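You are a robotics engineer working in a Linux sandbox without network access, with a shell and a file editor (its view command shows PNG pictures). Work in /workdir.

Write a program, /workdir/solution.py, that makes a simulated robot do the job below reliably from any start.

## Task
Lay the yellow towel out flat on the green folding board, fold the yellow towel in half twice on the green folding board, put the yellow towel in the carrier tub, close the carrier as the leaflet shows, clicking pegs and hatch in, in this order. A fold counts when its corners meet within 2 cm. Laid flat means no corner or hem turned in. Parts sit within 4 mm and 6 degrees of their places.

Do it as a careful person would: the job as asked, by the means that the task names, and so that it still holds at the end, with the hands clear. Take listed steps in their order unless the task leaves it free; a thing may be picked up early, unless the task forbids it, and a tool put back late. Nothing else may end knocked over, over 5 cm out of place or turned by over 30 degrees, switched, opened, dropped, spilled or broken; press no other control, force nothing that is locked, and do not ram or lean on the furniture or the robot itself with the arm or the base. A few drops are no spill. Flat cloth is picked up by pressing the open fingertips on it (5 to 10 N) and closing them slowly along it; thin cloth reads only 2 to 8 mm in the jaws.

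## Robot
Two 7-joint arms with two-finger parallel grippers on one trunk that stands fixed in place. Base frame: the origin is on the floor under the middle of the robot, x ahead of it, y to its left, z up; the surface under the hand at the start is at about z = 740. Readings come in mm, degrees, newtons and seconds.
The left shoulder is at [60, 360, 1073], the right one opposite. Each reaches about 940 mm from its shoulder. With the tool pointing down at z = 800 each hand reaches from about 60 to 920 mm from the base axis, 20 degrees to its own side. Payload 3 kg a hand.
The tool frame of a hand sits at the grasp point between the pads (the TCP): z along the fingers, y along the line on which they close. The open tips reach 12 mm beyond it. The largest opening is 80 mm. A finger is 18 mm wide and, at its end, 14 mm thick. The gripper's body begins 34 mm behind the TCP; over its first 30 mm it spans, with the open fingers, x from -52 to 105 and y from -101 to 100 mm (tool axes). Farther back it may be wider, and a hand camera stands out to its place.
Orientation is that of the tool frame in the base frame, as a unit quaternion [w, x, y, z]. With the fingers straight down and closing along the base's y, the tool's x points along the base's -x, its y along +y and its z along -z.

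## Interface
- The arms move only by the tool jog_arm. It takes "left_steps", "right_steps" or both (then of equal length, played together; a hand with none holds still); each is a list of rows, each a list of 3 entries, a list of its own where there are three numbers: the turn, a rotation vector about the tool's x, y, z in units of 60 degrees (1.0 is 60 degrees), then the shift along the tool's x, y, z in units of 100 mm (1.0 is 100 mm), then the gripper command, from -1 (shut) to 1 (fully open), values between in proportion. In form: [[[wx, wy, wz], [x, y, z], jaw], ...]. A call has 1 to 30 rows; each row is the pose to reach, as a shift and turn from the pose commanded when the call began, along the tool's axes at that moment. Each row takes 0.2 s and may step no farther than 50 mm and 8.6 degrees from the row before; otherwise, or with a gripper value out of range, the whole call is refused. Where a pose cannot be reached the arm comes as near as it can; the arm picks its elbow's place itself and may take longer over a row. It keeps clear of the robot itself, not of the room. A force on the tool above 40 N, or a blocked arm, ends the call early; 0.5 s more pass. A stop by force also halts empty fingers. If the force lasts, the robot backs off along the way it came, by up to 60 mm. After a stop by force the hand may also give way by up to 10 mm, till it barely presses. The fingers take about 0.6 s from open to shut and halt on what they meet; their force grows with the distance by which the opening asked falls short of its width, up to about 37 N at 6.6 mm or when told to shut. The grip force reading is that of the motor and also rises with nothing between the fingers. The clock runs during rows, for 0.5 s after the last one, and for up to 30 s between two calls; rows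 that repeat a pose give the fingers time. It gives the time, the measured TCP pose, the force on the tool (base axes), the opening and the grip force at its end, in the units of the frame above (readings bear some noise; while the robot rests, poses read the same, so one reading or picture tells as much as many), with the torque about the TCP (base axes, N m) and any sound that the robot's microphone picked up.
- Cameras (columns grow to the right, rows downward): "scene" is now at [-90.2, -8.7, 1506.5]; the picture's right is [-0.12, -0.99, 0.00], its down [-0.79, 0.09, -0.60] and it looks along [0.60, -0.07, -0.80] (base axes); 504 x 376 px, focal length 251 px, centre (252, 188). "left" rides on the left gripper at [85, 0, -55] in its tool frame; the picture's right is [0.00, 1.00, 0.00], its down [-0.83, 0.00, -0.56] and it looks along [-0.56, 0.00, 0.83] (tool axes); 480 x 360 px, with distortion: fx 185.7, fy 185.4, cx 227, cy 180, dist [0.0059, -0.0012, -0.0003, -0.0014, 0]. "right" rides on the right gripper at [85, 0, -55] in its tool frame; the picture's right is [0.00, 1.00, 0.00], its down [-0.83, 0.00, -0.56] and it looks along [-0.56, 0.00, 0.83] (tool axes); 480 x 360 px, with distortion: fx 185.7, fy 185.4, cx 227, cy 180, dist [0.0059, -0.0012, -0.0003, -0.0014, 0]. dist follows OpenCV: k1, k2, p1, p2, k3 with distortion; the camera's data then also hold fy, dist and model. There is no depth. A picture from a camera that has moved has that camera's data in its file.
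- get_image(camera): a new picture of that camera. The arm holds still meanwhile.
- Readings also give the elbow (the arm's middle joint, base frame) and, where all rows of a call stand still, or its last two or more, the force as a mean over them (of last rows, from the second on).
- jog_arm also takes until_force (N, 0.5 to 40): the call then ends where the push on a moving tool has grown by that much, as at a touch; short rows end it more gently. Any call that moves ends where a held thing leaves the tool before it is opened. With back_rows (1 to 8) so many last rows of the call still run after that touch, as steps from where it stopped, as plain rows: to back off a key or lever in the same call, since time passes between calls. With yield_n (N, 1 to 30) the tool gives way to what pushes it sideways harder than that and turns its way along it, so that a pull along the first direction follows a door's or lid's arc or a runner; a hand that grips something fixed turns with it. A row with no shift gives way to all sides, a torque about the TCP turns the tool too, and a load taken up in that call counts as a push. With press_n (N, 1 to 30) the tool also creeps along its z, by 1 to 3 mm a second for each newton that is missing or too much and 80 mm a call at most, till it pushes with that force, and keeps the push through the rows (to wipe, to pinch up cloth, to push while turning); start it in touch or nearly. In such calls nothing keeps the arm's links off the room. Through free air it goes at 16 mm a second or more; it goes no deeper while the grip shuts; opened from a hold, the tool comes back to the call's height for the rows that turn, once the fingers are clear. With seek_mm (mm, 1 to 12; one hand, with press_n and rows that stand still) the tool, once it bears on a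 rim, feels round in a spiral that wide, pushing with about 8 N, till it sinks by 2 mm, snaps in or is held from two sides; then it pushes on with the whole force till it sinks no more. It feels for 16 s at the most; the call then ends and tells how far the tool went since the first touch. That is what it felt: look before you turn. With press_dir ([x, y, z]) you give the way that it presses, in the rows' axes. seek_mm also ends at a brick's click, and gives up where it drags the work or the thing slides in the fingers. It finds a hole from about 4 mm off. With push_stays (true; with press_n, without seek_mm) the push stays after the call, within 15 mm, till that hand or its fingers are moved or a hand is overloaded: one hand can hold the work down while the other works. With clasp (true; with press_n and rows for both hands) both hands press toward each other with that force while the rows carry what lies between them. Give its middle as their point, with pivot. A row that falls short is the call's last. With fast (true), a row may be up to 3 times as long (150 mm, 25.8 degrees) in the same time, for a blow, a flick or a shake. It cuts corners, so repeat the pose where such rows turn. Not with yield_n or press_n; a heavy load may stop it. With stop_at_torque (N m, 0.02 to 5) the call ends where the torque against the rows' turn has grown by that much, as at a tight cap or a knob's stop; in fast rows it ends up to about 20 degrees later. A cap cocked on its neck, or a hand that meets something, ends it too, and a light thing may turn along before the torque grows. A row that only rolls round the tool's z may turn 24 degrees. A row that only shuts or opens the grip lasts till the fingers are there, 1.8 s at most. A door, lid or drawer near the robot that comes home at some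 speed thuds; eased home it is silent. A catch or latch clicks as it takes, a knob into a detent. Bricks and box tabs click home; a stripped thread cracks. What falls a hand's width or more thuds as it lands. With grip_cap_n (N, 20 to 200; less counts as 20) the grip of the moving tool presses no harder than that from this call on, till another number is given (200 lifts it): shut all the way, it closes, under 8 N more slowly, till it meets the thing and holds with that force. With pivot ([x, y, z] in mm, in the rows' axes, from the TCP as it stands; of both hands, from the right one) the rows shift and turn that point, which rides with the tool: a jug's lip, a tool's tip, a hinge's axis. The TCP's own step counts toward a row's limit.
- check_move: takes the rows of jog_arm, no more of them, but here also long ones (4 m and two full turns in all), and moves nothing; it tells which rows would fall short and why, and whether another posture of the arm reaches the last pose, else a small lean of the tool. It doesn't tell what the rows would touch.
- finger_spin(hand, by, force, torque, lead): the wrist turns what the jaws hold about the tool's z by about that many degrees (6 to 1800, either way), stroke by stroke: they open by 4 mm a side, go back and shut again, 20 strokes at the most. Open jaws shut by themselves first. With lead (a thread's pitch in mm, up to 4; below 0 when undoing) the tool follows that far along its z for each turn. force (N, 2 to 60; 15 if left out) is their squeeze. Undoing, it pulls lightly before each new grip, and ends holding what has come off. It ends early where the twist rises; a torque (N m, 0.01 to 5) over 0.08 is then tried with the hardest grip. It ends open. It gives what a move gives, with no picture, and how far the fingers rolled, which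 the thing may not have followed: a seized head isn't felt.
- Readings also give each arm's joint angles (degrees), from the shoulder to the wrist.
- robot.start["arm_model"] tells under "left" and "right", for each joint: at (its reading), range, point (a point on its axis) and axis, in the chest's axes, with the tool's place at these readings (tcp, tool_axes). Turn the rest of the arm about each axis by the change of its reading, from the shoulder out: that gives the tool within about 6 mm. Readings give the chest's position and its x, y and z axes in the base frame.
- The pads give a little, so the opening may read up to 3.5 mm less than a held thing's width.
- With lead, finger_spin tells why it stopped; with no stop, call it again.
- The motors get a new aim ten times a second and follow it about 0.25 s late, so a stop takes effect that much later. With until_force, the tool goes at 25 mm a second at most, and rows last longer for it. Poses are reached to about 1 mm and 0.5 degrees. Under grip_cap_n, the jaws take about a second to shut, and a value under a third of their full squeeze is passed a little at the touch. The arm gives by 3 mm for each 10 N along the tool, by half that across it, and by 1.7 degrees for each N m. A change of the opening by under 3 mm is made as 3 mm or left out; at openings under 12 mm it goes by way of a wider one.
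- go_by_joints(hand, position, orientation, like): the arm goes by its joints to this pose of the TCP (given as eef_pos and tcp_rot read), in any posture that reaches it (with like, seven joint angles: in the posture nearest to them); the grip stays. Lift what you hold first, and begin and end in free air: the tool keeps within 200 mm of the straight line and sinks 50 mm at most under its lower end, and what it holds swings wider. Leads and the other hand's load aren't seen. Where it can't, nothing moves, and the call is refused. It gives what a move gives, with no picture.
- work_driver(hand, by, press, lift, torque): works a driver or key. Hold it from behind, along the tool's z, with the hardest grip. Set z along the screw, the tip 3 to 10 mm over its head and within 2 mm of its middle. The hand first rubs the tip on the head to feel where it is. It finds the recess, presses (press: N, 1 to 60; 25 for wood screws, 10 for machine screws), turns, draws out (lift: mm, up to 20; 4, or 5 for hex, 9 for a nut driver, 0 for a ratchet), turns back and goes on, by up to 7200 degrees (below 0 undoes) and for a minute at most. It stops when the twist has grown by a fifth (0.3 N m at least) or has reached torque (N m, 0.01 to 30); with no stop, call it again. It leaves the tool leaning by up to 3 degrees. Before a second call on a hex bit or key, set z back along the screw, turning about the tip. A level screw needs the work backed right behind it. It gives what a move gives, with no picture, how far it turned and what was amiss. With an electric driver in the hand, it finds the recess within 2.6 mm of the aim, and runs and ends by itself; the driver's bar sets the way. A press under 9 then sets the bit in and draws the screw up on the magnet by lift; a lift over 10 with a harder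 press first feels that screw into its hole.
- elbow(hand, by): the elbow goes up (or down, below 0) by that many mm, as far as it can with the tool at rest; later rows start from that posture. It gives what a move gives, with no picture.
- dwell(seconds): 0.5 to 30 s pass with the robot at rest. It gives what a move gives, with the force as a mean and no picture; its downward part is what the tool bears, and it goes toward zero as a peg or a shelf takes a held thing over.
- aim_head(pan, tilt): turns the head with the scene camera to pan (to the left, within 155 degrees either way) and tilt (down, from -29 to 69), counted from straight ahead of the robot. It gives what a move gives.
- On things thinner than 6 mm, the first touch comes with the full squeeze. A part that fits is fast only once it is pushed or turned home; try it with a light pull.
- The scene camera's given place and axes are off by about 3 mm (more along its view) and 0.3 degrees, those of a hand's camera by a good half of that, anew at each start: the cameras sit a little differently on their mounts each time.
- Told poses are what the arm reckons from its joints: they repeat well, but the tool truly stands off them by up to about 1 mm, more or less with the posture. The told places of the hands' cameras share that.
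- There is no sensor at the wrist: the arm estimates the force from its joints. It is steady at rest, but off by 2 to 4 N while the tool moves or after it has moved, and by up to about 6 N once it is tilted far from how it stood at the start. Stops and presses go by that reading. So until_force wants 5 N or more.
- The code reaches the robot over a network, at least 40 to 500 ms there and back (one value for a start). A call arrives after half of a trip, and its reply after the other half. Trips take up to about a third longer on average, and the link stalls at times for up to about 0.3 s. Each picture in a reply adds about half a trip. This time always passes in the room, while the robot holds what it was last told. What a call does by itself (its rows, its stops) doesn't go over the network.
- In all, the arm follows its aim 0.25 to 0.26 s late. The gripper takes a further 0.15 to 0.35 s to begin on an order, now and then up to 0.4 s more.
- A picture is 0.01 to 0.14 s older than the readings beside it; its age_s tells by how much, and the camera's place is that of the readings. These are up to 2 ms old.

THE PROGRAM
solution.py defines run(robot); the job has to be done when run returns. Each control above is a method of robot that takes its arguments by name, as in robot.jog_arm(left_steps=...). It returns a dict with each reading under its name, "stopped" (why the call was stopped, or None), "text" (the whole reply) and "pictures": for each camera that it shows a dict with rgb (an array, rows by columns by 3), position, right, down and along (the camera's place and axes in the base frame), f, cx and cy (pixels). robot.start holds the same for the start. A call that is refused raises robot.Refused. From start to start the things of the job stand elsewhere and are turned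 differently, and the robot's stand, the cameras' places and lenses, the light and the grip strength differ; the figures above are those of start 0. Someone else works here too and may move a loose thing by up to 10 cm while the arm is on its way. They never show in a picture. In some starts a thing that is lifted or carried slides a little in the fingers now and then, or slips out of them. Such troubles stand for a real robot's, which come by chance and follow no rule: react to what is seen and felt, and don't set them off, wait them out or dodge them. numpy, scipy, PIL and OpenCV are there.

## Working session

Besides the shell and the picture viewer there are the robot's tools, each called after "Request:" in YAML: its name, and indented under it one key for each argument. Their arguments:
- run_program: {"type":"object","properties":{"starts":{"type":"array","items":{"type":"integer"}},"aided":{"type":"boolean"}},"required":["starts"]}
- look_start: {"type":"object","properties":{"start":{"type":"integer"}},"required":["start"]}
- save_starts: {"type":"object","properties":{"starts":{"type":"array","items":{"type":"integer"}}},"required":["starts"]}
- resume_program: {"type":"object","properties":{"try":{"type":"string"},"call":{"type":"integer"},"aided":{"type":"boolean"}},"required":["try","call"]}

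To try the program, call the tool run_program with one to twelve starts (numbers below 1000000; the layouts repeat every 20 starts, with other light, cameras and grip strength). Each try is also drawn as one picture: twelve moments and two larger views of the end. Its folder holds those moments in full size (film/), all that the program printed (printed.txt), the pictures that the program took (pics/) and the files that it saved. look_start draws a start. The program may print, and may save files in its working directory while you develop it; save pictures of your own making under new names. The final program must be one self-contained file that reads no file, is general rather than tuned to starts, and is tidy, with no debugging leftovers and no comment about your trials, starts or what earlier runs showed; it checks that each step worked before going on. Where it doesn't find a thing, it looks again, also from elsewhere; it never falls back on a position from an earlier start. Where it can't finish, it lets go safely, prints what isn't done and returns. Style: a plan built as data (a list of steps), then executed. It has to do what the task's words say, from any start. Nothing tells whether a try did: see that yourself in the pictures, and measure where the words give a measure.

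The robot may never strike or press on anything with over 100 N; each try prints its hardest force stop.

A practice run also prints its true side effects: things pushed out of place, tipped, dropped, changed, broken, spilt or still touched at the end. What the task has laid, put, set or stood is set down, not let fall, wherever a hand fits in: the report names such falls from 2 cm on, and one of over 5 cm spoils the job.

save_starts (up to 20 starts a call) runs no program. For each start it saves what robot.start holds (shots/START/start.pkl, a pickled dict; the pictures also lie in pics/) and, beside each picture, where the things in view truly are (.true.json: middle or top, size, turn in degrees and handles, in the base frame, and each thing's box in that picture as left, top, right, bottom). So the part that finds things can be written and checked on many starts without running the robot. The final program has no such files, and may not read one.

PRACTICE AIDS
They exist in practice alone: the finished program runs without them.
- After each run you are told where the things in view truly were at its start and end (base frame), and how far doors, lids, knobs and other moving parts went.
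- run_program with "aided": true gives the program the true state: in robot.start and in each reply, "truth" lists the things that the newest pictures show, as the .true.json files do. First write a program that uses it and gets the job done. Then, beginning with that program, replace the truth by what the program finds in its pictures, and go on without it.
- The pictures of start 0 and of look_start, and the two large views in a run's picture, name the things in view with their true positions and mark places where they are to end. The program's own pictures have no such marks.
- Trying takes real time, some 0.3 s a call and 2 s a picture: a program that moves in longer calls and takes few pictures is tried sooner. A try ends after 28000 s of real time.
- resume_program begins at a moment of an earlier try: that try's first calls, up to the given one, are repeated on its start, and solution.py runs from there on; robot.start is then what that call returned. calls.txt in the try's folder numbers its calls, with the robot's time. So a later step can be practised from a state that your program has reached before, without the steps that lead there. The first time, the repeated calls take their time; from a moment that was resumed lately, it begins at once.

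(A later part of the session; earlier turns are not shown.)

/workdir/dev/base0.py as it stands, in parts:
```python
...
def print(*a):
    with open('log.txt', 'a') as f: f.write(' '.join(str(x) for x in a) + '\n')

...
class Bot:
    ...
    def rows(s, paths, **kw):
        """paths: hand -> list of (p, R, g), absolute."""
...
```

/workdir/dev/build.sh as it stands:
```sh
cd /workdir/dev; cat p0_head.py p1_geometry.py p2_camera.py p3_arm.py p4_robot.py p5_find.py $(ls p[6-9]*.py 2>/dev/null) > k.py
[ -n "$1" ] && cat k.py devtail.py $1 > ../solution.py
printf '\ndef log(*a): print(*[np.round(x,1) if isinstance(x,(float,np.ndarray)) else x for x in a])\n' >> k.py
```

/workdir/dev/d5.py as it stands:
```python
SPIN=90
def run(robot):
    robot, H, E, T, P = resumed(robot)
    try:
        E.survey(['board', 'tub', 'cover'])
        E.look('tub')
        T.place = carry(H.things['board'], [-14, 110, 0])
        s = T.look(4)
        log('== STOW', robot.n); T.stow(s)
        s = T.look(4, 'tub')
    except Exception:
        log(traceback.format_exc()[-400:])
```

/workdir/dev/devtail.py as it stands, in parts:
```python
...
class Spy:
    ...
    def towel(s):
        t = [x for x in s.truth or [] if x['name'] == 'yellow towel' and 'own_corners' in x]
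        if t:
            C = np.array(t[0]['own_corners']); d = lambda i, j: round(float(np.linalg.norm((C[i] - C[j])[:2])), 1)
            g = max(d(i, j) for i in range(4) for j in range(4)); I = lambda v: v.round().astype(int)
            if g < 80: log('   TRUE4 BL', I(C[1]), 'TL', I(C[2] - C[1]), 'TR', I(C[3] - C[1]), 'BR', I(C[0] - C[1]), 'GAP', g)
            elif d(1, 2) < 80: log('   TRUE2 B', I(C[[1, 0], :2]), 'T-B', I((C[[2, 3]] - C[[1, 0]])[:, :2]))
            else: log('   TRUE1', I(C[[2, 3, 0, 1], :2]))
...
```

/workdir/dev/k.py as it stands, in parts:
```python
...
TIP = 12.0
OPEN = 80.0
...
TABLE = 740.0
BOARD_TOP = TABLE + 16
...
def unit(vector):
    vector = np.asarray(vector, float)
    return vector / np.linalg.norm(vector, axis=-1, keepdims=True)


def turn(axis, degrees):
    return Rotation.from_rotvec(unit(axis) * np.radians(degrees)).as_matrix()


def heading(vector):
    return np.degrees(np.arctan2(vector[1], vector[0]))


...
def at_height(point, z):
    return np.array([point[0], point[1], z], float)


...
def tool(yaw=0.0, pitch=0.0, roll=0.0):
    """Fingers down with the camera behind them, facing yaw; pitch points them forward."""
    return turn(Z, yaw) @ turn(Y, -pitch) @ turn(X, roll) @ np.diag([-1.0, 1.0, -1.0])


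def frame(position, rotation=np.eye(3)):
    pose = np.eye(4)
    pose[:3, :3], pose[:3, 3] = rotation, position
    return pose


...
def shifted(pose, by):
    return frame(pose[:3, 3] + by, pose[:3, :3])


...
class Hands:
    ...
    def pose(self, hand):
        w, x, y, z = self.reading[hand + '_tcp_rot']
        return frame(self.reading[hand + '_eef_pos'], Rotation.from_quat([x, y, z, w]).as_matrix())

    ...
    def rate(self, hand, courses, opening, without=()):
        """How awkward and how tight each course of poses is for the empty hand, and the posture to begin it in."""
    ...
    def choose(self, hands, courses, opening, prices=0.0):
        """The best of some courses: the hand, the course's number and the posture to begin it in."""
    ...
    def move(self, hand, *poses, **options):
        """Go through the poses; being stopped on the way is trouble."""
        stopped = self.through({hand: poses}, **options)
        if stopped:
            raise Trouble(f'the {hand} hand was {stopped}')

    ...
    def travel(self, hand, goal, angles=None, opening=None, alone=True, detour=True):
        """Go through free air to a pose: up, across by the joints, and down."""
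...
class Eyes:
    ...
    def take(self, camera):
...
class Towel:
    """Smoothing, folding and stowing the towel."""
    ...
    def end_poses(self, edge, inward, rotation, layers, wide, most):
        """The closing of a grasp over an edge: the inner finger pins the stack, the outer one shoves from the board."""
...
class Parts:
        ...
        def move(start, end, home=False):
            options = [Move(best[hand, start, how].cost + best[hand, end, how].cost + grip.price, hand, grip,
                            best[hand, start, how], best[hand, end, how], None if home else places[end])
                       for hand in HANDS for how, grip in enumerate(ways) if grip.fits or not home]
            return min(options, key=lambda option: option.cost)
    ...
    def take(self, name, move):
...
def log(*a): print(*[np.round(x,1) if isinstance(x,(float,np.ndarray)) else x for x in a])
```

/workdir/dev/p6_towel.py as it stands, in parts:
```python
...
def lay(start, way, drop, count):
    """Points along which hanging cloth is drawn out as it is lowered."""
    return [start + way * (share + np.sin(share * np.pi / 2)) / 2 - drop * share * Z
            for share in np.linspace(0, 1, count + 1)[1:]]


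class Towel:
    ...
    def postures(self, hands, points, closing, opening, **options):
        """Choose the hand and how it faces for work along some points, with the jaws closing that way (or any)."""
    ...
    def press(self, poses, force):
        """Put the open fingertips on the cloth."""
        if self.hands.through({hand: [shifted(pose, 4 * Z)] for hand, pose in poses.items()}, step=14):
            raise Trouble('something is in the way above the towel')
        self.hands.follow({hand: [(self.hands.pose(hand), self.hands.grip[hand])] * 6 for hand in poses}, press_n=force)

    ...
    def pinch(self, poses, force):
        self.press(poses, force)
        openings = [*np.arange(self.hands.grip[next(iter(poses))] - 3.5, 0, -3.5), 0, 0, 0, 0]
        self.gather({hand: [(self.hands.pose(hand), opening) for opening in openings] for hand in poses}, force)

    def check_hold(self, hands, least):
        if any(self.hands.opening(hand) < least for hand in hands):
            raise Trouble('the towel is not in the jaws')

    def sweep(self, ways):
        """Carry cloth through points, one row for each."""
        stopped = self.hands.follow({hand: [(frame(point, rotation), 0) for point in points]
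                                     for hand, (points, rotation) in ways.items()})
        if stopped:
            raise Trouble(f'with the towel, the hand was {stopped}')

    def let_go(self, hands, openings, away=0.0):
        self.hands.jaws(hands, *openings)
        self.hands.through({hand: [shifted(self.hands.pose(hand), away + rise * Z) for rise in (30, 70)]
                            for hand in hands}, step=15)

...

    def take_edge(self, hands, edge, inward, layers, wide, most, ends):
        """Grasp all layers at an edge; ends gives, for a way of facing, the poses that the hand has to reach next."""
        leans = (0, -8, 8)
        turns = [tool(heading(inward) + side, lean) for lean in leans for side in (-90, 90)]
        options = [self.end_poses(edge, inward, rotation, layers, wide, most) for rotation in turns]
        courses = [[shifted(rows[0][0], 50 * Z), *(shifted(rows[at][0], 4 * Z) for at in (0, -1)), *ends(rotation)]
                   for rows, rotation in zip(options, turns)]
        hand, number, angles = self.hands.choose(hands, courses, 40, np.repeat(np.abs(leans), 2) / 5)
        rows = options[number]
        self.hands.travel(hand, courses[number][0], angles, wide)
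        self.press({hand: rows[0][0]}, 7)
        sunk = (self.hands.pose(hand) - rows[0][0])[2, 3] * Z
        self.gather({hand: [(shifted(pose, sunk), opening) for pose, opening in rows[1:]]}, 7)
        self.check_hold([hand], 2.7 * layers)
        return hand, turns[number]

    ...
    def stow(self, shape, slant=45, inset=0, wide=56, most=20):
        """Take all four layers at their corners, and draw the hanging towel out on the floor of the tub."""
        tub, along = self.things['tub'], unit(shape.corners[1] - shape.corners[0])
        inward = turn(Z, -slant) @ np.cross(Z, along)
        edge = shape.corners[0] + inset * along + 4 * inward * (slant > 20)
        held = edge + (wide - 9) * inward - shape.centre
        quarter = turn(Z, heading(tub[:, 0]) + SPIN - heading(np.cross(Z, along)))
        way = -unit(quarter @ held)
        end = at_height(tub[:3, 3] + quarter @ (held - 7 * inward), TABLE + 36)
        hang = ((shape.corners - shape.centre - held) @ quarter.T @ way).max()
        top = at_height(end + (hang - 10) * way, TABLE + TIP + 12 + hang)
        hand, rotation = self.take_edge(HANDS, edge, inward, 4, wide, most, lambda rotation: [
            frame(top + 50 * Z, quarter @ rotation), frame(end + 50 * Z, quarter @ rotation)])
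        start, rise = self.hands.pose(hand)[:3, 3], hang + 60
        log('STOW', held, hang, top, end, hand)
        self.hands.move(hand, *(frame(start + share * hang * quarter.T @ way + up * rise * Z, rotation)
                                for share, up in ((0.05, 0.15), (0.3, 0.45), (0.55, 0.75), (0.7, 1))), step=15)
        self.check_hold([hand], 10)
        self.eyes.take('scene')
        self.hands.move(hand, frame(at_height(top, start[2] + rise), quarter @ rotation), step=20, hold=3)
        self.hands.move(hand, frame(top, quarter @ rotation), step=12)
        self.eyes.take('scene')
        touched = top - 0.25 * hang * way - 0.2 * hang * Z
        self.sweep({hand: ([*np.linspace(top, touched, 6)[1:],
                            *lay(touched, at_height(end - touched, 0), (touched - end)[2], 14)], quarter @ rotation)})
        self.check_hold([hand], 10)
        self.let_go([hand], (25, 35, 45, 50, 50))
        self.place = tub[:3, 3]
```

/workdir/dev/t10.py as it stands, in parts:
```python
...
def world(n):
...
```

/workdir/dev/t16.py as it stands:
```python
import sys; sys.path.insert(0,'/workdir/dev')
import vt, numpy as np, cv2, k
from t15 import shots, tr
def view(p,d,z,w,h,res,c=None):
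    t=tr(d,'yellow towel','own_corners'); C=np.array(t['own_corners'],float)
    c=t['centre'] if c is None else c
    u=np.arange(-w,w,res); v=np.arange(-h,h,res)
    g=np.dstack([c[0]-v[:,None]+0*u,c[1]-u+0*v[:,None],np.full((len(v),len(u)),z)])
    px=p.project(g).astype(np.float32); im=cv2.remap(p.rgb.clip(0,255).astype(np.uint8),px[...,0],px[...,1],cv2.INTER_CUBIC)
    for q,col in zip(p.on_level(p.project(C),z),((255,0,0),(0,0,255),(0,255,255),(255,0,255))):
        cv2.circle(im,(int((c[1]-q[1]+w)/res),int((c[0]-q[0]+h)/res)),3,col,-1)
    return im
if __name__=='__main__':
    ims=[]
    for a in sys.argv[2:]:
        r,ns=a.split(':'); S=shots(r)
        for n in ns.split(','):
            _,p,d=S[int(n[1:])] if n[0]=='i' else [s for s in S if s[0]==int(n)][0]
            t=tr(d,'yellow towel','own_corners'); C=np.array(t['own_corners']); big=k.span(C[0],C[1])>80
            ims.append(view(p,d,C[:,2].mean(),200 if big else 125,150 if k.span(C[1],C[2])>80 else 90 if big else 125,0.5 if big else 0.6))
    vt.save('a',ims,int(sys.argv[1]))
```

```bash
cd /workdir/dev; cat > t26.py <<'E'
from t10 import *
import k
for n,c in ((0,[337,171,770.]),(3,[398,88,770.]),(1,[466,152,770.])):
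  H,E,P=world(n); T=Towel(H,E); B=H.things['board']; tub=H.things['tub']
  c=np.array(c); centre=c+[64,-89,0]; C=np.array([c,c+[0,-178,0],c+[129,-178,0],c+[129,0,0]])
  for slant,inset in ((45,0),(30,0),(0,20)):
   out=[]
   for spin in (-90,90):
    wide=56
    inward=turn(Z,-slant)@X; edge=c+4*inward-inset*Y; held=edge+47*inward-centre
    q=turn(Z,spin); way=-unit(q@held); end=at_height(tub[:3,3]+q@(held-7*inward),TABLE+36); hang=((C-centre-held)@q.T@way).max()
    top=at_height(end+(hang-10)*way,TABLE+24+hang)
    cs=[]
    for side in (-90,90):
      for lean in (0,-8,8):
        r=tool(heading(inward)+side,lean); rows=T.end_poses(edge,inward,r,4,wide,20)
        cs.append([shifted(rows[0][0],50*Z),shifted(rows[0][0],4*Z),shifted(rows[-1][0],4*Z),frame(top+50*Z,q@r),frame(end+50*Z,q@r)])
    out+=[spin,*[H.rate(h,cs,40)[0].min().round(1) for h in HANDS]]
   print(n,slant,*out)
E
python3 t26.py
```

```text
0 45 -90 inf inf 90 1.4 inf
0 30 -90 1.5 inf 90 1.7 inf
0 0 -90 1.5 inf 90 1.5 inf
3 45 -90 inf inf 90 inf inf
3 30 -90 1.4 0.4 90 0.6 inf
3 0 -90 0.6 0.1 90 0.2 0.3
1 45 -90 inf inf 90 inf inf
1 30 -90 inf inf 90 inf inf
1 0 -90 0.2 inf 90 0.1 inf
```

Request:
resume_program:
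  try: "017_start0"
  call: 110
  aided: true

```text
start 0: the program ran to its end; ended at 273 s after 13 calls; force stops 0; side effects: carrier towel is still touched; picture: runs/028_start0/film.png
truly, at the start (base frame, mm): yellow towel middle [444.0, 5.0, 764.0], its own corners [[580.0, -128.0, 759.0], [565.0, 176.0, 759.0], [404.0, 37.0, 764.0], [322.0, -129.0, 759.0]], 77% lying open; green folding board top [422.0, -27.0, 756.0], turned 90.0 degrees; carrier tub top [448.0, 328.0, 744.0], turned -90.0 degrees; carrier cover middle [465.0, -421.0, 795.0], turned 179.0 degrees; drinking bottle middle [643.0, 28.0, 757.0], turned 43.0 degrees; cover peg middle [653.0, 325.0, 750.0], turned 34.0 degrees; cover peg middle [649.0, 112.0, 750.0], turned 96.0 degrees; feeding hatch middle [657.0, -285.0, 776.0], turned 102.0 degrees; peg block middle [635.0, 213.0, 751.0], turned -90.0 degrees; carrier tub middle [448.0, 328.0, 771.0], turned -90.0 degrees; bottle block middle [650.0, -253.0, 757.0], turned -78.0 degrees; leaflet middle [813.0, 35.0, 873.0], turned -90.0 degrees; green folding board middle [422.0, -27.0, 748.0], turned -90.0 degrees
truly, at the end (base frame, mm): yellow towel middle [402.0, 84.0, 769.0], its own corners [[358.0, 152.0, 795.0], [360.0, 141.0, 761.0], [366.0, 151.0, 774.0], [362.0, 154.0, 786.0]], 25% lying open; green folding board top [422.0, -27.0, 756.0], turned 90.0 degrees; carrier tub top [448.0, 328.0, 744.0], turned -90.0 degrees; carrier cover middle [465.0, -421.0, 795.0], turned 179.0 degrees; drinking bottle middle [643.0, 28.0, 757.0], turned 43.0 degrees; cover peg middle [649.0, 112.0, 750.0], turned 96.0 degrees; feeding hatch middle [657.0, -285.0, 776.0], turned 102.0 degrees; green folding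 board middle [422.0, -27.0, 748.0], turned -90.0 degrees; carrier tub middle [448.0, 328.0, 771.0], turned -90.0 degrees; peg block middle [635.0, 213.0, 751.0], turned -90.0 degrees
```

```bash
cd /workdir/dev; tail -n +9 ../runs/028_start0/log.txt | cut -c1-200; python3 t16.py 1 028_start0:i-1
```

```text
   TRUE4 BL [341,160,759] TL [8,8,8] TR [1,12,14] BR [0,6,19] GAP 12.0
== STOW 8
CHOOSE left 2 3.2
#9 t256 jog l [466.6,82.6,892.1] F [1,3,1] op 56.1 g 0 J [37,14,-5,127,13,56,22]  
#10 t259 go_ l [348.,154.2,826.4] F [1,2,2] op 56.1 g 0 J [-30,9,52,160,-91,9,-24]  
#11 t261 jog l [349.3,154.3,781.] F [0,2,2] op 56.1 g 0 J [-27,24,48,155,-109,20,-10]  
#12 t262 jog l [349.4,154.3,778.1] F [2,2,7] op 56.1 g 0 J [-26,24,47,154,-109,20,-10]  {'press_n': 7}
#13 t273 jog l [360.6,143.,777.4] F [0,-1,8] op 8.6 g 32 J [-30,29,51,153,-128,23,6]  {'press_n': 7}
 + 50 * Z, quarter @ rotation)])
        ^^^^^^^^^^^^^^^^^^^^^^^^^^^^^^^^^^^^^^^^^^^^^^^^^^^^^^^^^^^^^^^^^^^^^^^^^^^^^^^^^^
  File "solution.py", line 1229, in take_edge
    self.check_hold([hand], 2.7 * layers)
    ~~~~~~~~~~~~~~~^^^^^^^^^^^^^^^^^^^^^^
  File "solution.py", line 1125, in check_hold
    raise Trouble('the towel is not in the jaws')
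<run_path>.Trouble: the towel is not in the jaws
```

```bash
cd /workdir/dev; ls ../runs | tail -4; ls ../runs/028_start0 ../runs/028_start0/film; grep -n "def stow" p6_towel.py
```

```text
025_start0
026_start0
027_start0
028_start0
../runs/028_start0:
calls.txt
film
film.png
log.txt
pics
printed.txt
shot004.pkl
shot006.pkl
shot008.pkl
solution.py

../runs/028_start0/film:
00_238s.png
01_238s.png
02_247s.png
03_247s.png
04_247s.png
05_247s.png
06_261s.png
07_261s.png
08_261s.png
09_261s.png
10_273s.png
11_273s.png
353:    def stow(self, shape, slant=45, inset=0, wide=56, most=20):
```

View /workdir/runs/028_start0/film.png

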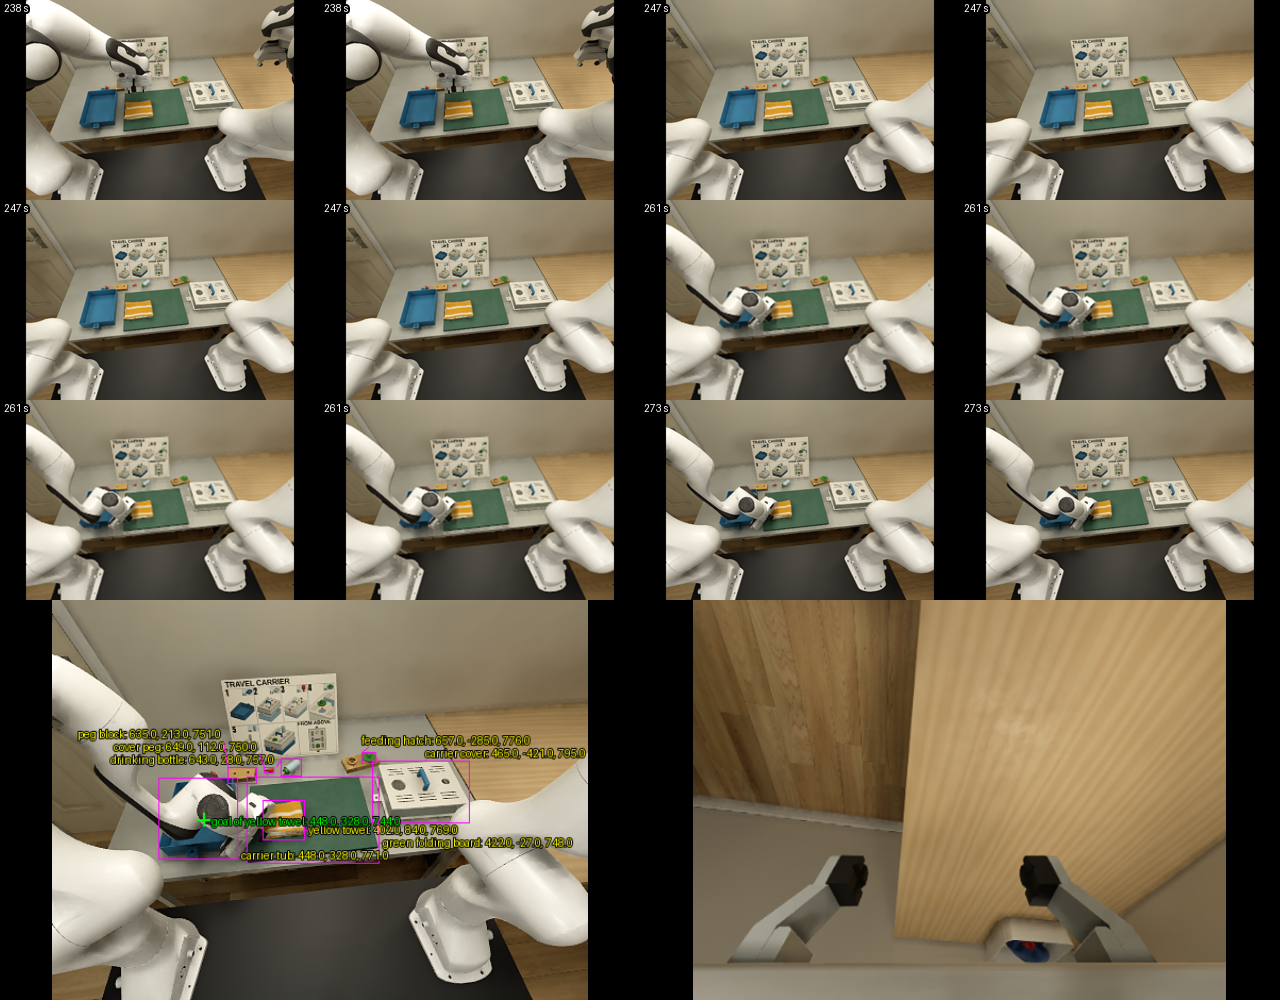

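```bash
cd /workdir/dev
sed -i 's/self.check_hold(\[hand\], 2.7 \* layers)/self.check_hold([hand], 1.5 * layers)/; s/self.check_hold(\[hand\], 10)/self.check_hold([hand], 6)/' p6_towel.py
python3 - <<'E'
s=open('p6_towel.py').read()
s=s.replace("        self.eyes.take('scene')\n","        self.eyes.take('scene'); self.eyes.robot.towel()\n")
open('p6_towel.py','w').write(s)
E
sed -i 's/T.stow(s)/T.stow(s, wide=64)/' d5.py; sh build.sh d5.py
```

```text
(no output)
```

Request:
resume_program:
  try: "017_start0"
  call: 110
  aided: true

```text
start 0: the program ran to its end; ended at 300 s after 26 calls; force stops 0; side effects: none; picture: runs/029_start0/film.png
truly, at the start (base frame, mm): yellow towel middle [444.0, 5.0, 764.0], its own corners [[580.0, -128.0, 759.0], [565.0, 176.0, 759.0], [404.0, 37.0, 764.0], [322.0, -129.0, 759.0]], 77% lying open; green folding board top [422.0, -27.0, 756.0], turned 90.0 degrees; carrier tub top [448.0, 328.0, 744.0], turned -90.0 degrees; carrier cover middle [465.0, -421.0, 795.0], turned 179.0 degrees; drinking bottle middle [643.0, 28.0, 757.0], turned 43.0 degrees; cover peg middle [653.0, 325.0, 750.0], turned 34.0 degrees; cover peg middle [649.0, 112.0, 750.0], turned 96.0 degrees; feeding hatch middle [657.0, -285.0, 776.0], turned 102.0 degrees; peg block middle [635.0, 213.0, 751.0], turned -90.0 degrees; carrier tub middle [448.0, 328.0, 771.0], turned -90.0 degrees; bottle block middle [650.0, -253.0, 757.0], turned -78.0 degrees; leaflet middle [813.0, 35.0, 873.0], turned -90.0 degrees; green folding board middle [422.0, -27.0, 748.0], turned -90.0 degrees
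truly, at the end (base frame, mm): yellow towel middle [456.0, 324.0, 757.0], its own corners [[355.0, 284.0, 765.0], [379.0, 289.0, 747.0], [361.0, 289.0, 752.0], [356.0, 285.0, 757.0]], 25% lying open; green folding board top [422.0, -27.0, 756.0], turned 90.0 degrees; carrier tub top [448.0, 328.0, 744.0], turned -90.0 degrees; carrier cover middle [465.0, -421.0, 795.0], turned 179.0 degrees; drinking bottle middle [643.0, 28.0, 757.0], turned 43.0 degrees; cover peg middle [653.0, 325.0, 750.0], turned 34.0 degrees; cover peg middle [649.0, 112.0, 750.0], turned 96.0 degrees; feeding hatch middle [657.0, -285.0, 776.0], turned 102.0 degrees; carrier tub middle [448.0, 328.0, 771.0], turned -90.0 degrees; peg block middle [635.0, 213.0, 751.0], turned -90.0 degrees; green folding board middle [422.0, -27.0, 748.0], turned -90.0 degrees; leaflet middle [813.0, 35.0, 873.0], turned -90.0 degrees
```

```bash
cd /workdir/dev; tail -n +9 ../runs/029_start0/log.txt | cut -c1-200; python3 t16.py 1 029_start0:i-1
```

```text
   TRUE4 BL [341,160,759] TL [8,8,8] TR [1,12,14] BR [0,6,19] GAP 12.0
== STOW 8
CHOOSE left 2 3.0
#9 t256 jog l [466.7,82.4,892.5] F [0,3,1] op 64.0 g 0 J [37,14,-5,127,13,56,23]  
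#10 t259 go_ l [351.9,150.7,826.3] F [2,2,2] op 64.0 g 0 J [-22,8,45,160,-82,8,-31]  
#11 t260 jog l [352.6,151.3,780.3] F [1,1,1] op 64.0 g 0 J [-19,22,41,154,-105,17,-12]  
#12 t262 jog l [352.8,151.3,778.3] F [1,2,6] op 63.8 g 0 J [-19,22,41,154,-105,17,-12]  {'press_n': 7}
#13 t268 jog l [366.4,136.4,777.2] F [1,1,8] op 8.2 g 37 J [-23,26,46,151,-127,20,8]  {'press_n': 7}
STOW [-24.4,50.4,-0.] 161.1 [528.2,362.2,925.1] [392.,296.8,776.] left
#14 t272 jog l [416.9,35.4,995.9] F [0,2,0] op 7.3 g 34 J [-22,-13,66,137,5,49,-95]  
#15 picture scene
   TRUE4 BL [415,37,984] TL [8,9,14] TR [6,6,18] BR [6,3,37] GAP 12.0
#16 t278 jog l [527.9,362.7,997.2] F [0,1,0] op 7.3 g 34 J [-55,-9,55,135,2,56,-46]  
#17 t280 jog l [528.,360.5,924.6] F [1,2,0] op 7.3 g 34 J [-55,4,56,139,-12,45,-35]  
#18 picture scene
   TRUE4 BL [527,358,912] TL [-8,9,14] TR [-5,6,18] BR [-5,10,37] GAP 12.0
#19 t285 jog l [392.5,297.1,777.3] F [2,2,3] op 7.3 g 34 J [-38,18,40,157,-49,22,4]  
#20 t292 jog l [392.2,296.3,777.1] F [0,1,1] op 50.0 g 0 J [-38,18,40,157,-50,22,5]  
#21 t294 jog l [392.3,297.2,846.4] F [0,2,1] op 50.2 g 0 J [-50,-8,65,163,6,28,-36]  
#22 t295 jog l [392.3,297.,846.6] F [0,2,2] op 80.0 g 0 J [-50,-8,65,163,6,28,-36]  
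#23 t296 jog l [392.4,297.7,916.2] F [1,1,1] op 80.0 g 0 J [-34,-25,51,161,22,44,-48]  
#24 t299 go_ l [501.6,326.7,914.5] F [1,0,2] op 80.0 g 0 J [7,6,-3,134,2,58,3]  
#25 t300 jog l [502.3,325.4,880.4] F [1,2,2] op 80.0 g 0 J [7,10,-3,135,2,53,2]  
#26 picture left
SHAPE [[376,404],[349,260],[537,243],[549,373]] len [146,189,130,176] blunt [1.2,1.,1.3,1.4] hid 0.0 area 24.4
   TRUE4 BL [379,289,747] TL [-18,0,5] TR [-23,-4,10] BR [-24,-5,18] GAP 24.5
```

View /workdir/v/a.png

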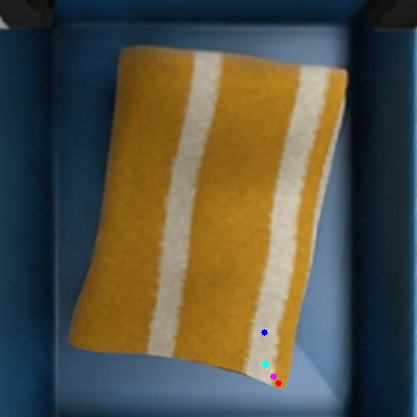

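```bash
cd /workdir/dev
python3 - <<'E'
s=open('p6_towel.py').read()
s=s.replace("def take_edge(self, hands, edge, inward, layers, wide, most, ends):","def take_edge(self, hands, edge, inward, layers, wide, most, ends, force=7):")
s=s.replace("self.press({hand: rows[0][0]}, 7)","self.press({hand: rows[0][0]}, force)").replace("for pose, opening in rows[1:]]}, 7)","for pose, opening in rows[1:]]}, force)")
s=s.replace("wide=56, most=20):","wide=56, most=20, force=7):").replace("frame(end + 50 * Z, quarter @ rotation)])","frame(end + 50 * Z, quarter @ rotation)], force)")
open('p6_towel.py','w').write(s)
E
sed -i 's/T.stow(s, wide=64)/T.stow(s, slant=0, inset=28, wide=62)/' d5.py; sh build.sh d5.py
cat > st.sh <<'E'
#!/bin/bash
d=$(ls -d /workdir/runs/* | tail -${1:-1}); for r in $d; do echo $r; grep -e TRUE4 -e "press_n" -e "^STOW" -e "Trouble" -e CHOOSE -e "|" $r/log.txt | cut -c1-${2:-110}; done
E
chmod +x st.sh
```

```text
(no output)
```

Request:
resume_program:
  try: "017_start0"
  call: 110
  aided: true

```text
start 0: the program ran to its end; ended at 308 s after 27 calls; force stops 0; side effects: none; picture: runs/030_start0/film.png
truly, at the start (base frame, mm): yellow towel middle [444.0, 5.0, 764.0], its own corners [[580.0, -128.0, 759.0], [565.0, 176.0, 759.0], [404.0, 37.0, 764.0], [322.0, -129.0, 759.0]], 77% lying open; green folding board top [422.0, -27.0, 756.0], turned 90.0 degrees; carrier tub top [448.0, 328.0, 744.0], turned -90.0 degrees; carrier cover middle [465.0, -421.0, 795.0], turned 179.0 degrees; drinking bottle middle [643.0, 28.0, 757.0], turned 43.0 degrees; cover peg middle [653.0, 325.0, 750.0], turned 34.0 degrees; cover peg middle [649.0, 112.0, 750.0], turned 96.0 degrees; feeding hatch middle [657.0, -285.0,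 776.0], turned 102.0 degrees; peg block middle [635.0, 213.0, 751.0], turned -90.0 degrees; carrier tub middle [448.0, 328.0, 771.0], turned -90.0 degrees; bottle block middle [650.0, -253.0, 757.0], turned -78.0 degrees; leaflet middle [813.0, 35.0, 873.0], turned -90.0 degrees; green folding board middle [422.0, -27.0, 748.0], turned -90.0 degrees
truly, at the end (base frame, mm): yellow towel middle [464.0, 315.0, 762.0], its own corners [[349.0, 269.0, 759.0], [451.0, 283.0, 746.0], [360.0, 282.0, 751.0], [354.0, 267.0, 755.0]], 27% lying open; green folding board top [422.0, -27.0, 756.0], turned 90.0 degrees; carrier tub top [448.0, 328.0, 744.0], turned -90.0 degrees; carrier cover middle [465.0, -421.0, 795.0], turned 179.0 degrees; drinking bottle middle [643.0, 28.0, 757.0], turned 43.0 degrees; cover peg middle [653.0, 325.0, 750.0], turned 34.0 degrees; cover peg middle [649.0, 112.0, 750.0], turned 96.0 degrees; feeding hatch middle [657.0, -285.0, 776.0], turned 102.0 degrees; carrier tub middle [448.0, 328.0, 771.0], turned -90.0 degrees; peg block middle [635.0, 213.0, 751.0], turned -90.0 degrees; green folding board middle [422.0, -27.0, 748.0], turned -90.0 degrees; leaflet middle [813.0, 35.0, 873.0], turned -90.0 degrees
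```

```bash
cd /workdir/dev; ./st.sh; python3 t16.py 1 030_start0:i-1
```

```text
/workdir/runs/030_start0
   TRUE4 BL [341,160,759] TL [8,8,8] TR [1,12,14] BR [0,6,19] GAP 12.0
CHOOSE left 2 3.1
#13 t264 jog l [355.8,141.,778.1] F [-1,2,8] op 61.7 g 0 J [99,27,-42,158,47,5,-76]  {'press_n': 7}
#14 t278 jog l [373.4,140.5,778.7] F [2,1,8] op 8.8 g 17 J [95,30,-36,157,50,-6,-75]  {'press_n': 7}
STOW [-13.5,65.1,-0.] 162.5 [531.6,336.1,926.5] [382.2,305.8,776.] left
   TRUE4 BL [331,98,766] TL [62,-44,233] TR [54,-44,235] BR [61,-44,261] GAP 76.0
   TRUE4 BL [452,284,748] TL [57,49,177] TR [57,40,177] BR [54,51,207] GAP 75.2
```

View /workdir/v/a.png

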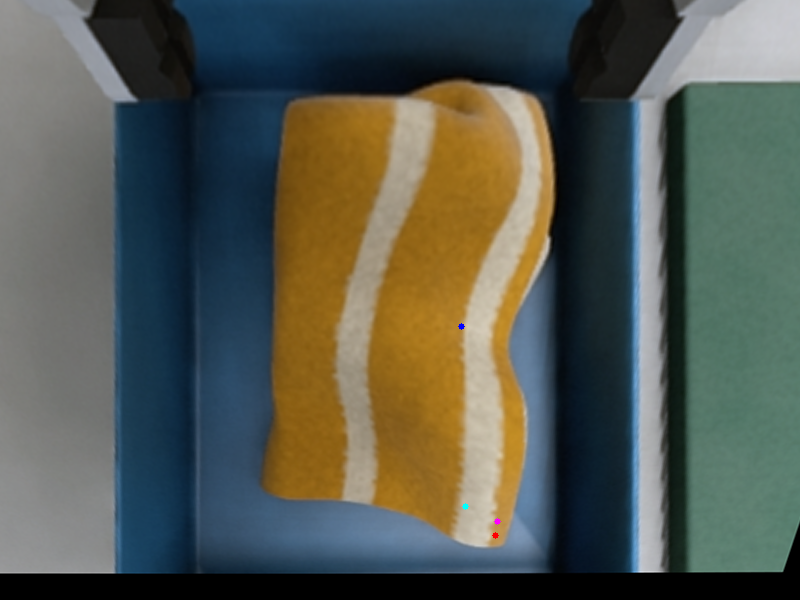

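```bash
cd /workdir/dev
python3 - <<'E'
s=open('p6_towel.py').read()
i=s.index('    def stow(self')
open('old_stow.txt','a').write(s[i:])
s=s[:i]+'''    def stow(self, shape, depth=28, leans=(0, -10, 10, -20, 20), force=5):
        """Take all four layers across their corners, and draw the hanging towel out on the floor of the tub."""
        tub, along = self.things['tub'], unit(shape.corners[1] - shape.corners[0])
        inward = unit(along + np.cross(Z, along))
        point = at_height(shape.corners[0] + depth * inward, BOARD_TOP + TIP)
        held = at_height(point - shape.centre, 0)
        hang = ((point - shape.corners) @ unit(held)).max()
        courses, prices = [], []
        for facing, lean, spin in itertools.product((0, 180), leans, (-90, 90)):
            rotation = tool(heading(inward) + facing, lean)
            quarter = turn(Z, heading(tub[:, 0]) + spin - heading(np.cross(Z, along)))
            take = frame(point + (TIP * rotation[:, 2] * [-1, -1, 0]) + 9 * abs(np.sin(np.radians(lean))) * Z, rotation)
            end = at_height(tub[:3, 3] + quarter @ (take[:3, 3] - shape.centre), TABLE + 37)
            top = at_height(end - (hang - 10) * unit(quarter @ held), TABLE + TIP + 12 + hang)
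            courses.append([shifted(take, 50 * Z), shifted(take, 5 * Z), frame(top + 50 * Z, quarter @ rotation),
                            frame(end + 50 * Z, quarter @ rotation)])
            prices.append(abs(lean) / 10)
        hand, number, angles = self.hands.choose(HANDS, courses, OPEN, np.array(prices))
        above, take, top, end = (shifted(pose, -lift * Z) for pose, lift in zip(courses[number], (0, 5, 50, 50)))
        self.hands.travel(hand, above, angles, OPEN)
        self.pinch({hand: take}, force)
        log('STOW', held, hang, top[:3, 3], end[:3, 3], hand, take[:3, 2] * 100)
        self.eyes.take('scene'); self.eyes.robot.towel()
        self.check_hold([hand], 6)
        start, rise = self.hands.pose(hand), hang + 70
        self.hands.move(hand, *(shifted(start, -share * hang * unit(held) + up * rise * Z)
                                for share, up in ((0.05, 0.15), (0.3, 0.45), (0.55, 0.75), (0.7, 1))), step=15)
        self.check_hold([hand], 6)
        self.eyes.take('scene'); self.eyes.robot.towel()
        self.hands.move(hand, shifted(top, 60 * Z), step=20, hold=3)
        self.hands.move(hand, top, step=12)
        rotation, top, end = top[:3, :3], top[:3, 3], end[:3, 3]
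        touched = top + 0.25 * at_height(end - top, 0) - 0.2 * hang * Z
        self.sweep({hand: ([*np.linspace(top, touched, 6)[1:],
                            *lay(touched, at_height(end - touched, 0), (touched - end)[2], 14)], rotation)})
        self.check_hold([hand], 6)
        self.eyes.take('scene'); self.eyes.robot.towel()
        self.let_go([hand], (25, 35, 45, 55, 60, 60))
        self.place = tub[:3, 3]
'''
open('p6_towel.py','w').write(s)
E
sed -i 's/T.stow(s.*)/T.stow(s)/' d5.py; sh build.sh d5.py
```

```text
(no output)
```

Request:
resume_program:
  try: "017_start0"
  call: 110
  aided: true

```text
start 0: the program ran to its end; ended at 306 s after 29 calls; force stops 2, the hardest at 40 N; side effects: none; picture: runs/031_start0/film.png
truly, at the start (base frame, mm): yellow towel middle [444.0, 5.0, 764.0], its own corners [[580.0, -128.0, 759.0], [565.0, 176.0, 759.0], [404.0, 37.0, 764.0], [322.0, -129.0, 759.0]], 77% lying open; green folding board top [422.0, -27.0, 756.0], turned 90.0 degrees; carrier tub top [448.0, 328.0, 744.0], turned -90.0 degrees; carrier cover middle [465.0, -421.0, 795.0], turned 179.0 degrees; drinking bottle middle [643.0, 28.0, 757.0], turned 43.0 degrees; cover peg middle [653.0, 325.0, 750.0], turned 34.0 degrees; cover peg middle [649.0, 112.0, 750.0], turned 96.0 degrees; feeding hatch middle [657.0, -285.0, 776.0], turned 102.0 degrees; peg block middle [635.0, 213.0, 751.0], turned -90.0 degrees; carrier tub middle [448.0, 328.0, 771.0], turned -90.0 degrees; bottle block middle [650.0, -253.0, 757.0], turned -78.0 degrees; leaflet middle [813.0, 35.0, 873.0], turned -90.0 degrees; green folding board middle [422.0, -27.0, 748.0], turned -90.0 degrees
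truly, at the end (base frame, mm): yellow towel middle [449.0, 319.0, 762.0], its own corners [[521.0, 383.0, 766.0], [522.0, 371.0, 747.0], [530.0, 377.0, 753.0], [531.0, 386.0, 756.0]], 23% lying open; green folding board top [422.0, -27.0, 756.0], turned 90.0 degrees; carrier tub top [448.0, 328.0, 744.0], turned -90.0 degrees; carrier cover middle [465.0, -421.0, 795.0], turned 179.0 degrees; drinking bottle middle [643.0, 28.0, 757.0], turned 43.0 degrees; cover peg middle [653.0, 325.0, 750.0], turned 34.0 degrees; cover peg middle [649.0, 112.0, 750.0], turned 96.0 degrees; feeding hatch middle [657.0, -285.0, 776.0], turned 102.0 degrees; carrier tub middle [448.0, 328.0, 771.0], turned -90.0 degrees; peg block middle [635.0, 213.0, 751.0], turned -90.0 degrees; green folding board middle [422.0, -27.0, 748.0], turned -90.0 degrees; leaflet middle [813.0, 35.0, 873.0], turned -90.0 degrees
```

```bash
cd /workdir/dev; ./st.sh; python3 t16.py 1 031_start0:i-1
```

```text
/workdir/runs/031_start0
   TRUE4 BL [341,160,759] TL [8,8,8] TR [1,12,14] BR [0,6,19] GAP 12.0
CHOOSE left 0 2.6
#12 t262 jog l [354.8,150.,768.7] F [1,2,1] op 80.0 g 0 J [79,21,-30,155,59,12,-52]  {'press_n': 5}
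#13 t265 jog l [355.4,150.2,768.8] F [1,2,1] op 57.8 g 0 J [79,21,-30,155,58,12,-52]  {'press_n': 5}
    | stopped in row 6 (left hand): the force on the tool passed its limit at 40 N (the readings are from afte
#14 t266 jog l [354.9,150.4,768.8] F [2,1,2] op 46.6 g 1 J [78,21,-30,155,59,12,-52]  {'press_n': 5}
    | stopped in row 3 (left hand): the force on the tool passed its limit at 40 N (the readings are from afte
#15 t277 jog l [354.7,149.4,768.6] F [0,1,6] op 8.0 g 32 J [78,21,-29,155,58,12,-52]  {'press_n': 5}
STOW [-46.7,73.1,0.] 193.5 [365.6,274.3,957.5] [520.7,372.5,777.] left [0.,0.,-100.]
   TRUE4 BL [346,158,758] TL [-2,1,13] TR [0,4,24] BR [-1,5,39] GAP 5.1
   TRUE4 BL [420,44,1019] TL [0,0,18] TR [1,3,28] BR [11,-3,42] GAP 11.7
   TRUE4 BL [528,379,765] TL [-2,-3,19] TR [-3,-1,36] BR [-15,-10,40] GAP 18.0
   TRUE4 BL [522,371,747] TL [8,6,6] TR [9,15,9] BR [-1,12,19] GAP 17.5
```

View /workdir/v/a.png

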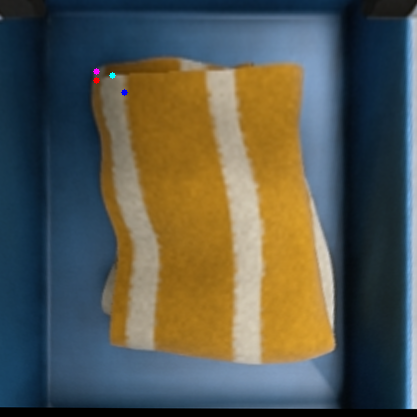

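```bash
cd /workdir/dev; sed -n 12,32p ../runs/031_start0/log.txt | cut -c1-330; cat ../runs/031_start0/printed.txt | head; ls ../runs/031_start0/pics | tail -40 | tr '\n' ' '
```

```text
#9 t257 go_ l [354.7,150.6,923.] F [0,2,2] op 80.0 g 0 J [84,-26,-54,161,-33,40,14]  
#10 t259 jog l [354.,151.7,817.8] F [1,1,3] op 80.0 g 0 J [97,10,-54,161,31,15,-31]  
#11 t260 jog l [355.1,149.7,772.3] F [1,2,1] op 80.0 g 0 J [80,20,-32,156,57,12,-51]  
#12 t262 jog l [354.8,150.,768.7] F [1,2,1] op 80.0 g 0 J [79,21,-30,155,59,12,-52]  {'press_n': 5}
#13 t265 jog l [355.4,150.2,768.8] F [1,2,1] op 57.8 g 0 J [79,21,-30,155,58,12,-52]  {'press_n': 5}
    | stopped in row 6 (left hand): the force on the tool passed its limit at 40 N (the readings are from after the stop); the commanded pose is now the measured one
#14 t266 jog l [354.9,150.4,768.8] F [2,1,2] op 46.6 g 1 J [78,21,-30,155,59,12,-52]  {'press_n': 5}
    | stopped in row 3 (left hand): the force on the tool passed its limit at 40 N (the readings are from after the stop); the commanded pose is now the measured one
#15 t277 jog l [354.7,149.4,768.6] F [0,1,6] op 8.0 g 32 J [78,21,-29,155,58,12,-52]  {'press_n': 5}
STOW [-46.7,73.1,0.] 193.5 [365.6,274.3,957.5] [520.7,372.5,777.] left [0.,0.,-100.]
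#16 picture scene
   TRUE4 BL [346,158,758] TL [-2,1,13] TR [0,4,24] BR [-1,5,39] GAP 5.1
#17 t283 jog l [428.,35.4,1031.4] F [0,2,1] op 8.0 g 32 J [106,-16,-63,132,-17,56,9]  
#18 picture scene
   TRUE4 BL [420,44,1019] TL [0,0,18] TR [1,3,28] BR [11,-3,42] GAP 11.7
#19 t287 jog l [364.8,273.7,1017.8] F [1,0,0] op 6.1 g 25 J [77,-69,-56,158,-52,82,-76]  
#20 t289 jog l [365.1,274.4,957.9] F [-1,1,2] op 6.1 g 25 J [77,-66,-66,163,-60,74,-75]  
#21 t294 jog l [520.8,371.4,775.7] F [-1,1,2] op 6.1 g 25 J [100,-66,-110,136,-86,59,-85]  
#22 picture scene
   TRUE4 BL [528,379,765] TL [-2,-3,19] TR [-3,-1,36] BR [-15,-10,40] GAP 18.0
#23 t296 jog l [520.9,371.7,776.1] F [-1,2,2] op 60.1 g 0 J [100,-66,-110,136,-86,59,-85]  
142_left.json 142_left.png 146_scene.json 146_scene.png 148_left.json 148_left.png 150_left.json 150_left.png 160_scene.json 160_scene.png 162_scene.json 162_scene.png 166_scene.json 166_scene.png 173_left.json 173_left.png 
```

```bash
cd /workdir/dev; python3 - <<'E'
s=open('p6_towel.py').read()
i=s.index('    def stow(self')
s=s[:i]+'''    def nudge(self, shape, side, distance):
        """Push the folded towel along the board by one side, with the fingertips just clear of the board."""
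        out = shape.normals[side]
        start = at_height(shape.along(side, 0.5) + 15 * out, BOARD_TOP + TIP + 1.5)
        end = start - (distance + 6) * out
        hand, rotation = self.postures(HANDS, [start + 3 * Z, end + 3 * Z], np.cross(Z, out), 60)
        self.hands.move(hand, frame(start, rotation), step=8, until_force=10)
        self.hands.move(hand, frame(end, rotation), step=5, until_force=10)
        self.hands.move(hand, frame(end + 10 * out, rotation), frame(end + 10 * out + 50 * Z, rotation), step=15)
        self.place = shape.centre - distance * out

'''+s[i:]
open('p6_towel.py','w').write(s)
E
sed -i "s/        log('== STOW', robot.n)/        T.nudge(s, 3, 70); s = T.look(4)\n        log('== STOW', robot.n)/" d5.py; sh build.sh d5.py
```

```text
(no output)
```

Request:
resume_program:
  try: "017_start3"
  call: 127
  aided: true

```text
start 3: the program ran to its end; ended at 416 s after 39 calls; force stops 0; side effects: none; picture: runs/032_start3/film.png
truly, at the start (base frame, mm): yellow towel middle [494.0, -95.0, 764.0], its own corners [[630.0, -228.0, 758.0], [615.0, 76.0, 759.0], [454.0, -63.0, 764.0], [372.0, -229.0, 759.0]], 77% lying open; green folding board top [470.0, -97.0, 756.0], turned 89.0 degrees; carrier tub top [498.0, 228.0, 744.0], turned -90.0 degrees; carrier cover middle [474.0, -508.0, 795.0], turned -167.0 degrees; drinking bottle middle [687.0, -255.0, 790.0], turned -97.0 degrees; cover peg middle [694.0, 270.0, 750.0], turned 6.0 degrees; cover peg middle [772.0, 200.0, 750.0], turned 0.0 degrees; feeding hatch middle [679.0, -325.0, 776.0], turned 83.0 degrees; bottle block middle [683.0, -293.0, 757.0], turned -97.0 degrees; green folding board middle [470.0, -97.0, 748.0], turned -91.0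 degrees; carrier tub middle [498.0, 228.0, 771.0], turned -90.0 degrees; peg block middle [685.0, 113.0, 751.0], turned -90.0 degrees; leaflet middle [847.0, -102.0, 873.0], turned -87.0 degrees
truly, at the end (base frame, mm): yellow towel middle [490.0, 219.0, 767.0], its own corners [[559.0, 296.0, 777.0], [565.0, 278.0, 753.0], [569.0, 286.0, 763.0], [572.0, 286.0, 770.0]], 21% lying open; green folding board top [470.0, -97.0, 756.0], turned 89.0 degrees; carrier tub top [498.0, 228.0, 744.0], turned -90.0 degrees; carrier cover middle [474.0, -508.0, 795.0], turned -167.0 degrees; drinking bottle middle [687.0, -255.0, 790.0], turned -97.0 degrees; cover peg middle [694.0, 270.0, 750.0], turned 6.0 degrees; cover peg middle [772.0, 200.0, 750.0], turned 0.0 degrees; feeding hatch middle [679.0, -325.0, 776.0], turned 83.0 degrees; carrier tub middle [498.0, 228.0, 771.0], turned -90.0 degrees; peg block middle [685.0, 113.0, 751.0], turned -90.0 degrees; green folding board middle [470.0, -97.0, 748.0], turned -91.0 degrees; leaflet middle [847.0, -102.0, 873.0], turned -87.0 degrees
```

```bash
cd /workdir/dev; ./st.sh; python3 t16.py 3 032_start3:i2,i3,i-1
```

```text
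/workdir/runs/032_start3
   TRUE4 BL [402,76,759] TL [2,8,8] TR [1,13,14] BR [-1,6,20] GAP 13.0
   TRUE4 BL [405,43,759] TL [0,-2,6] TR [0,0,12] BR [-13,-10,16] GAP 16.4
#24 t371 jog l [410.,17.6,772.9] F [3,3,4] op 80.1 g 0 J [50,26,-4,138,5,17,-4]  {'press_n': 5}
#25 t378 jog l [411.8,18.,772.5] F [4,4,6] op 9.0 g 34 J [49,26,-4,138,5,17,-4]  {'press_n': 5}
STOW [-48.,57.8,0.] 179.2 [423.8,166.6,943.2] [552.7,276.3,777.] left [0.,0.,-100.]
   TRUE4 BL [396,27,771] TL [-1,4,9] TR [3,7,13] BR [0,7,29] GAP 7.6
   TRUE4 BL [477,-70,1016] TL [-1,5,10] TR [3,7,13] BR [5,-1,33] GAP 8.5
   TRUE4 BL [562,291,776] TL [3,-1,5] TR [4,-3,11] BR [-2,-8,26] GAP 8.6
   TRUE4 BL [565,278,753] TL [4,8,10] TR [7,8,17] BR [-6,18,24] GAP 19.0
```

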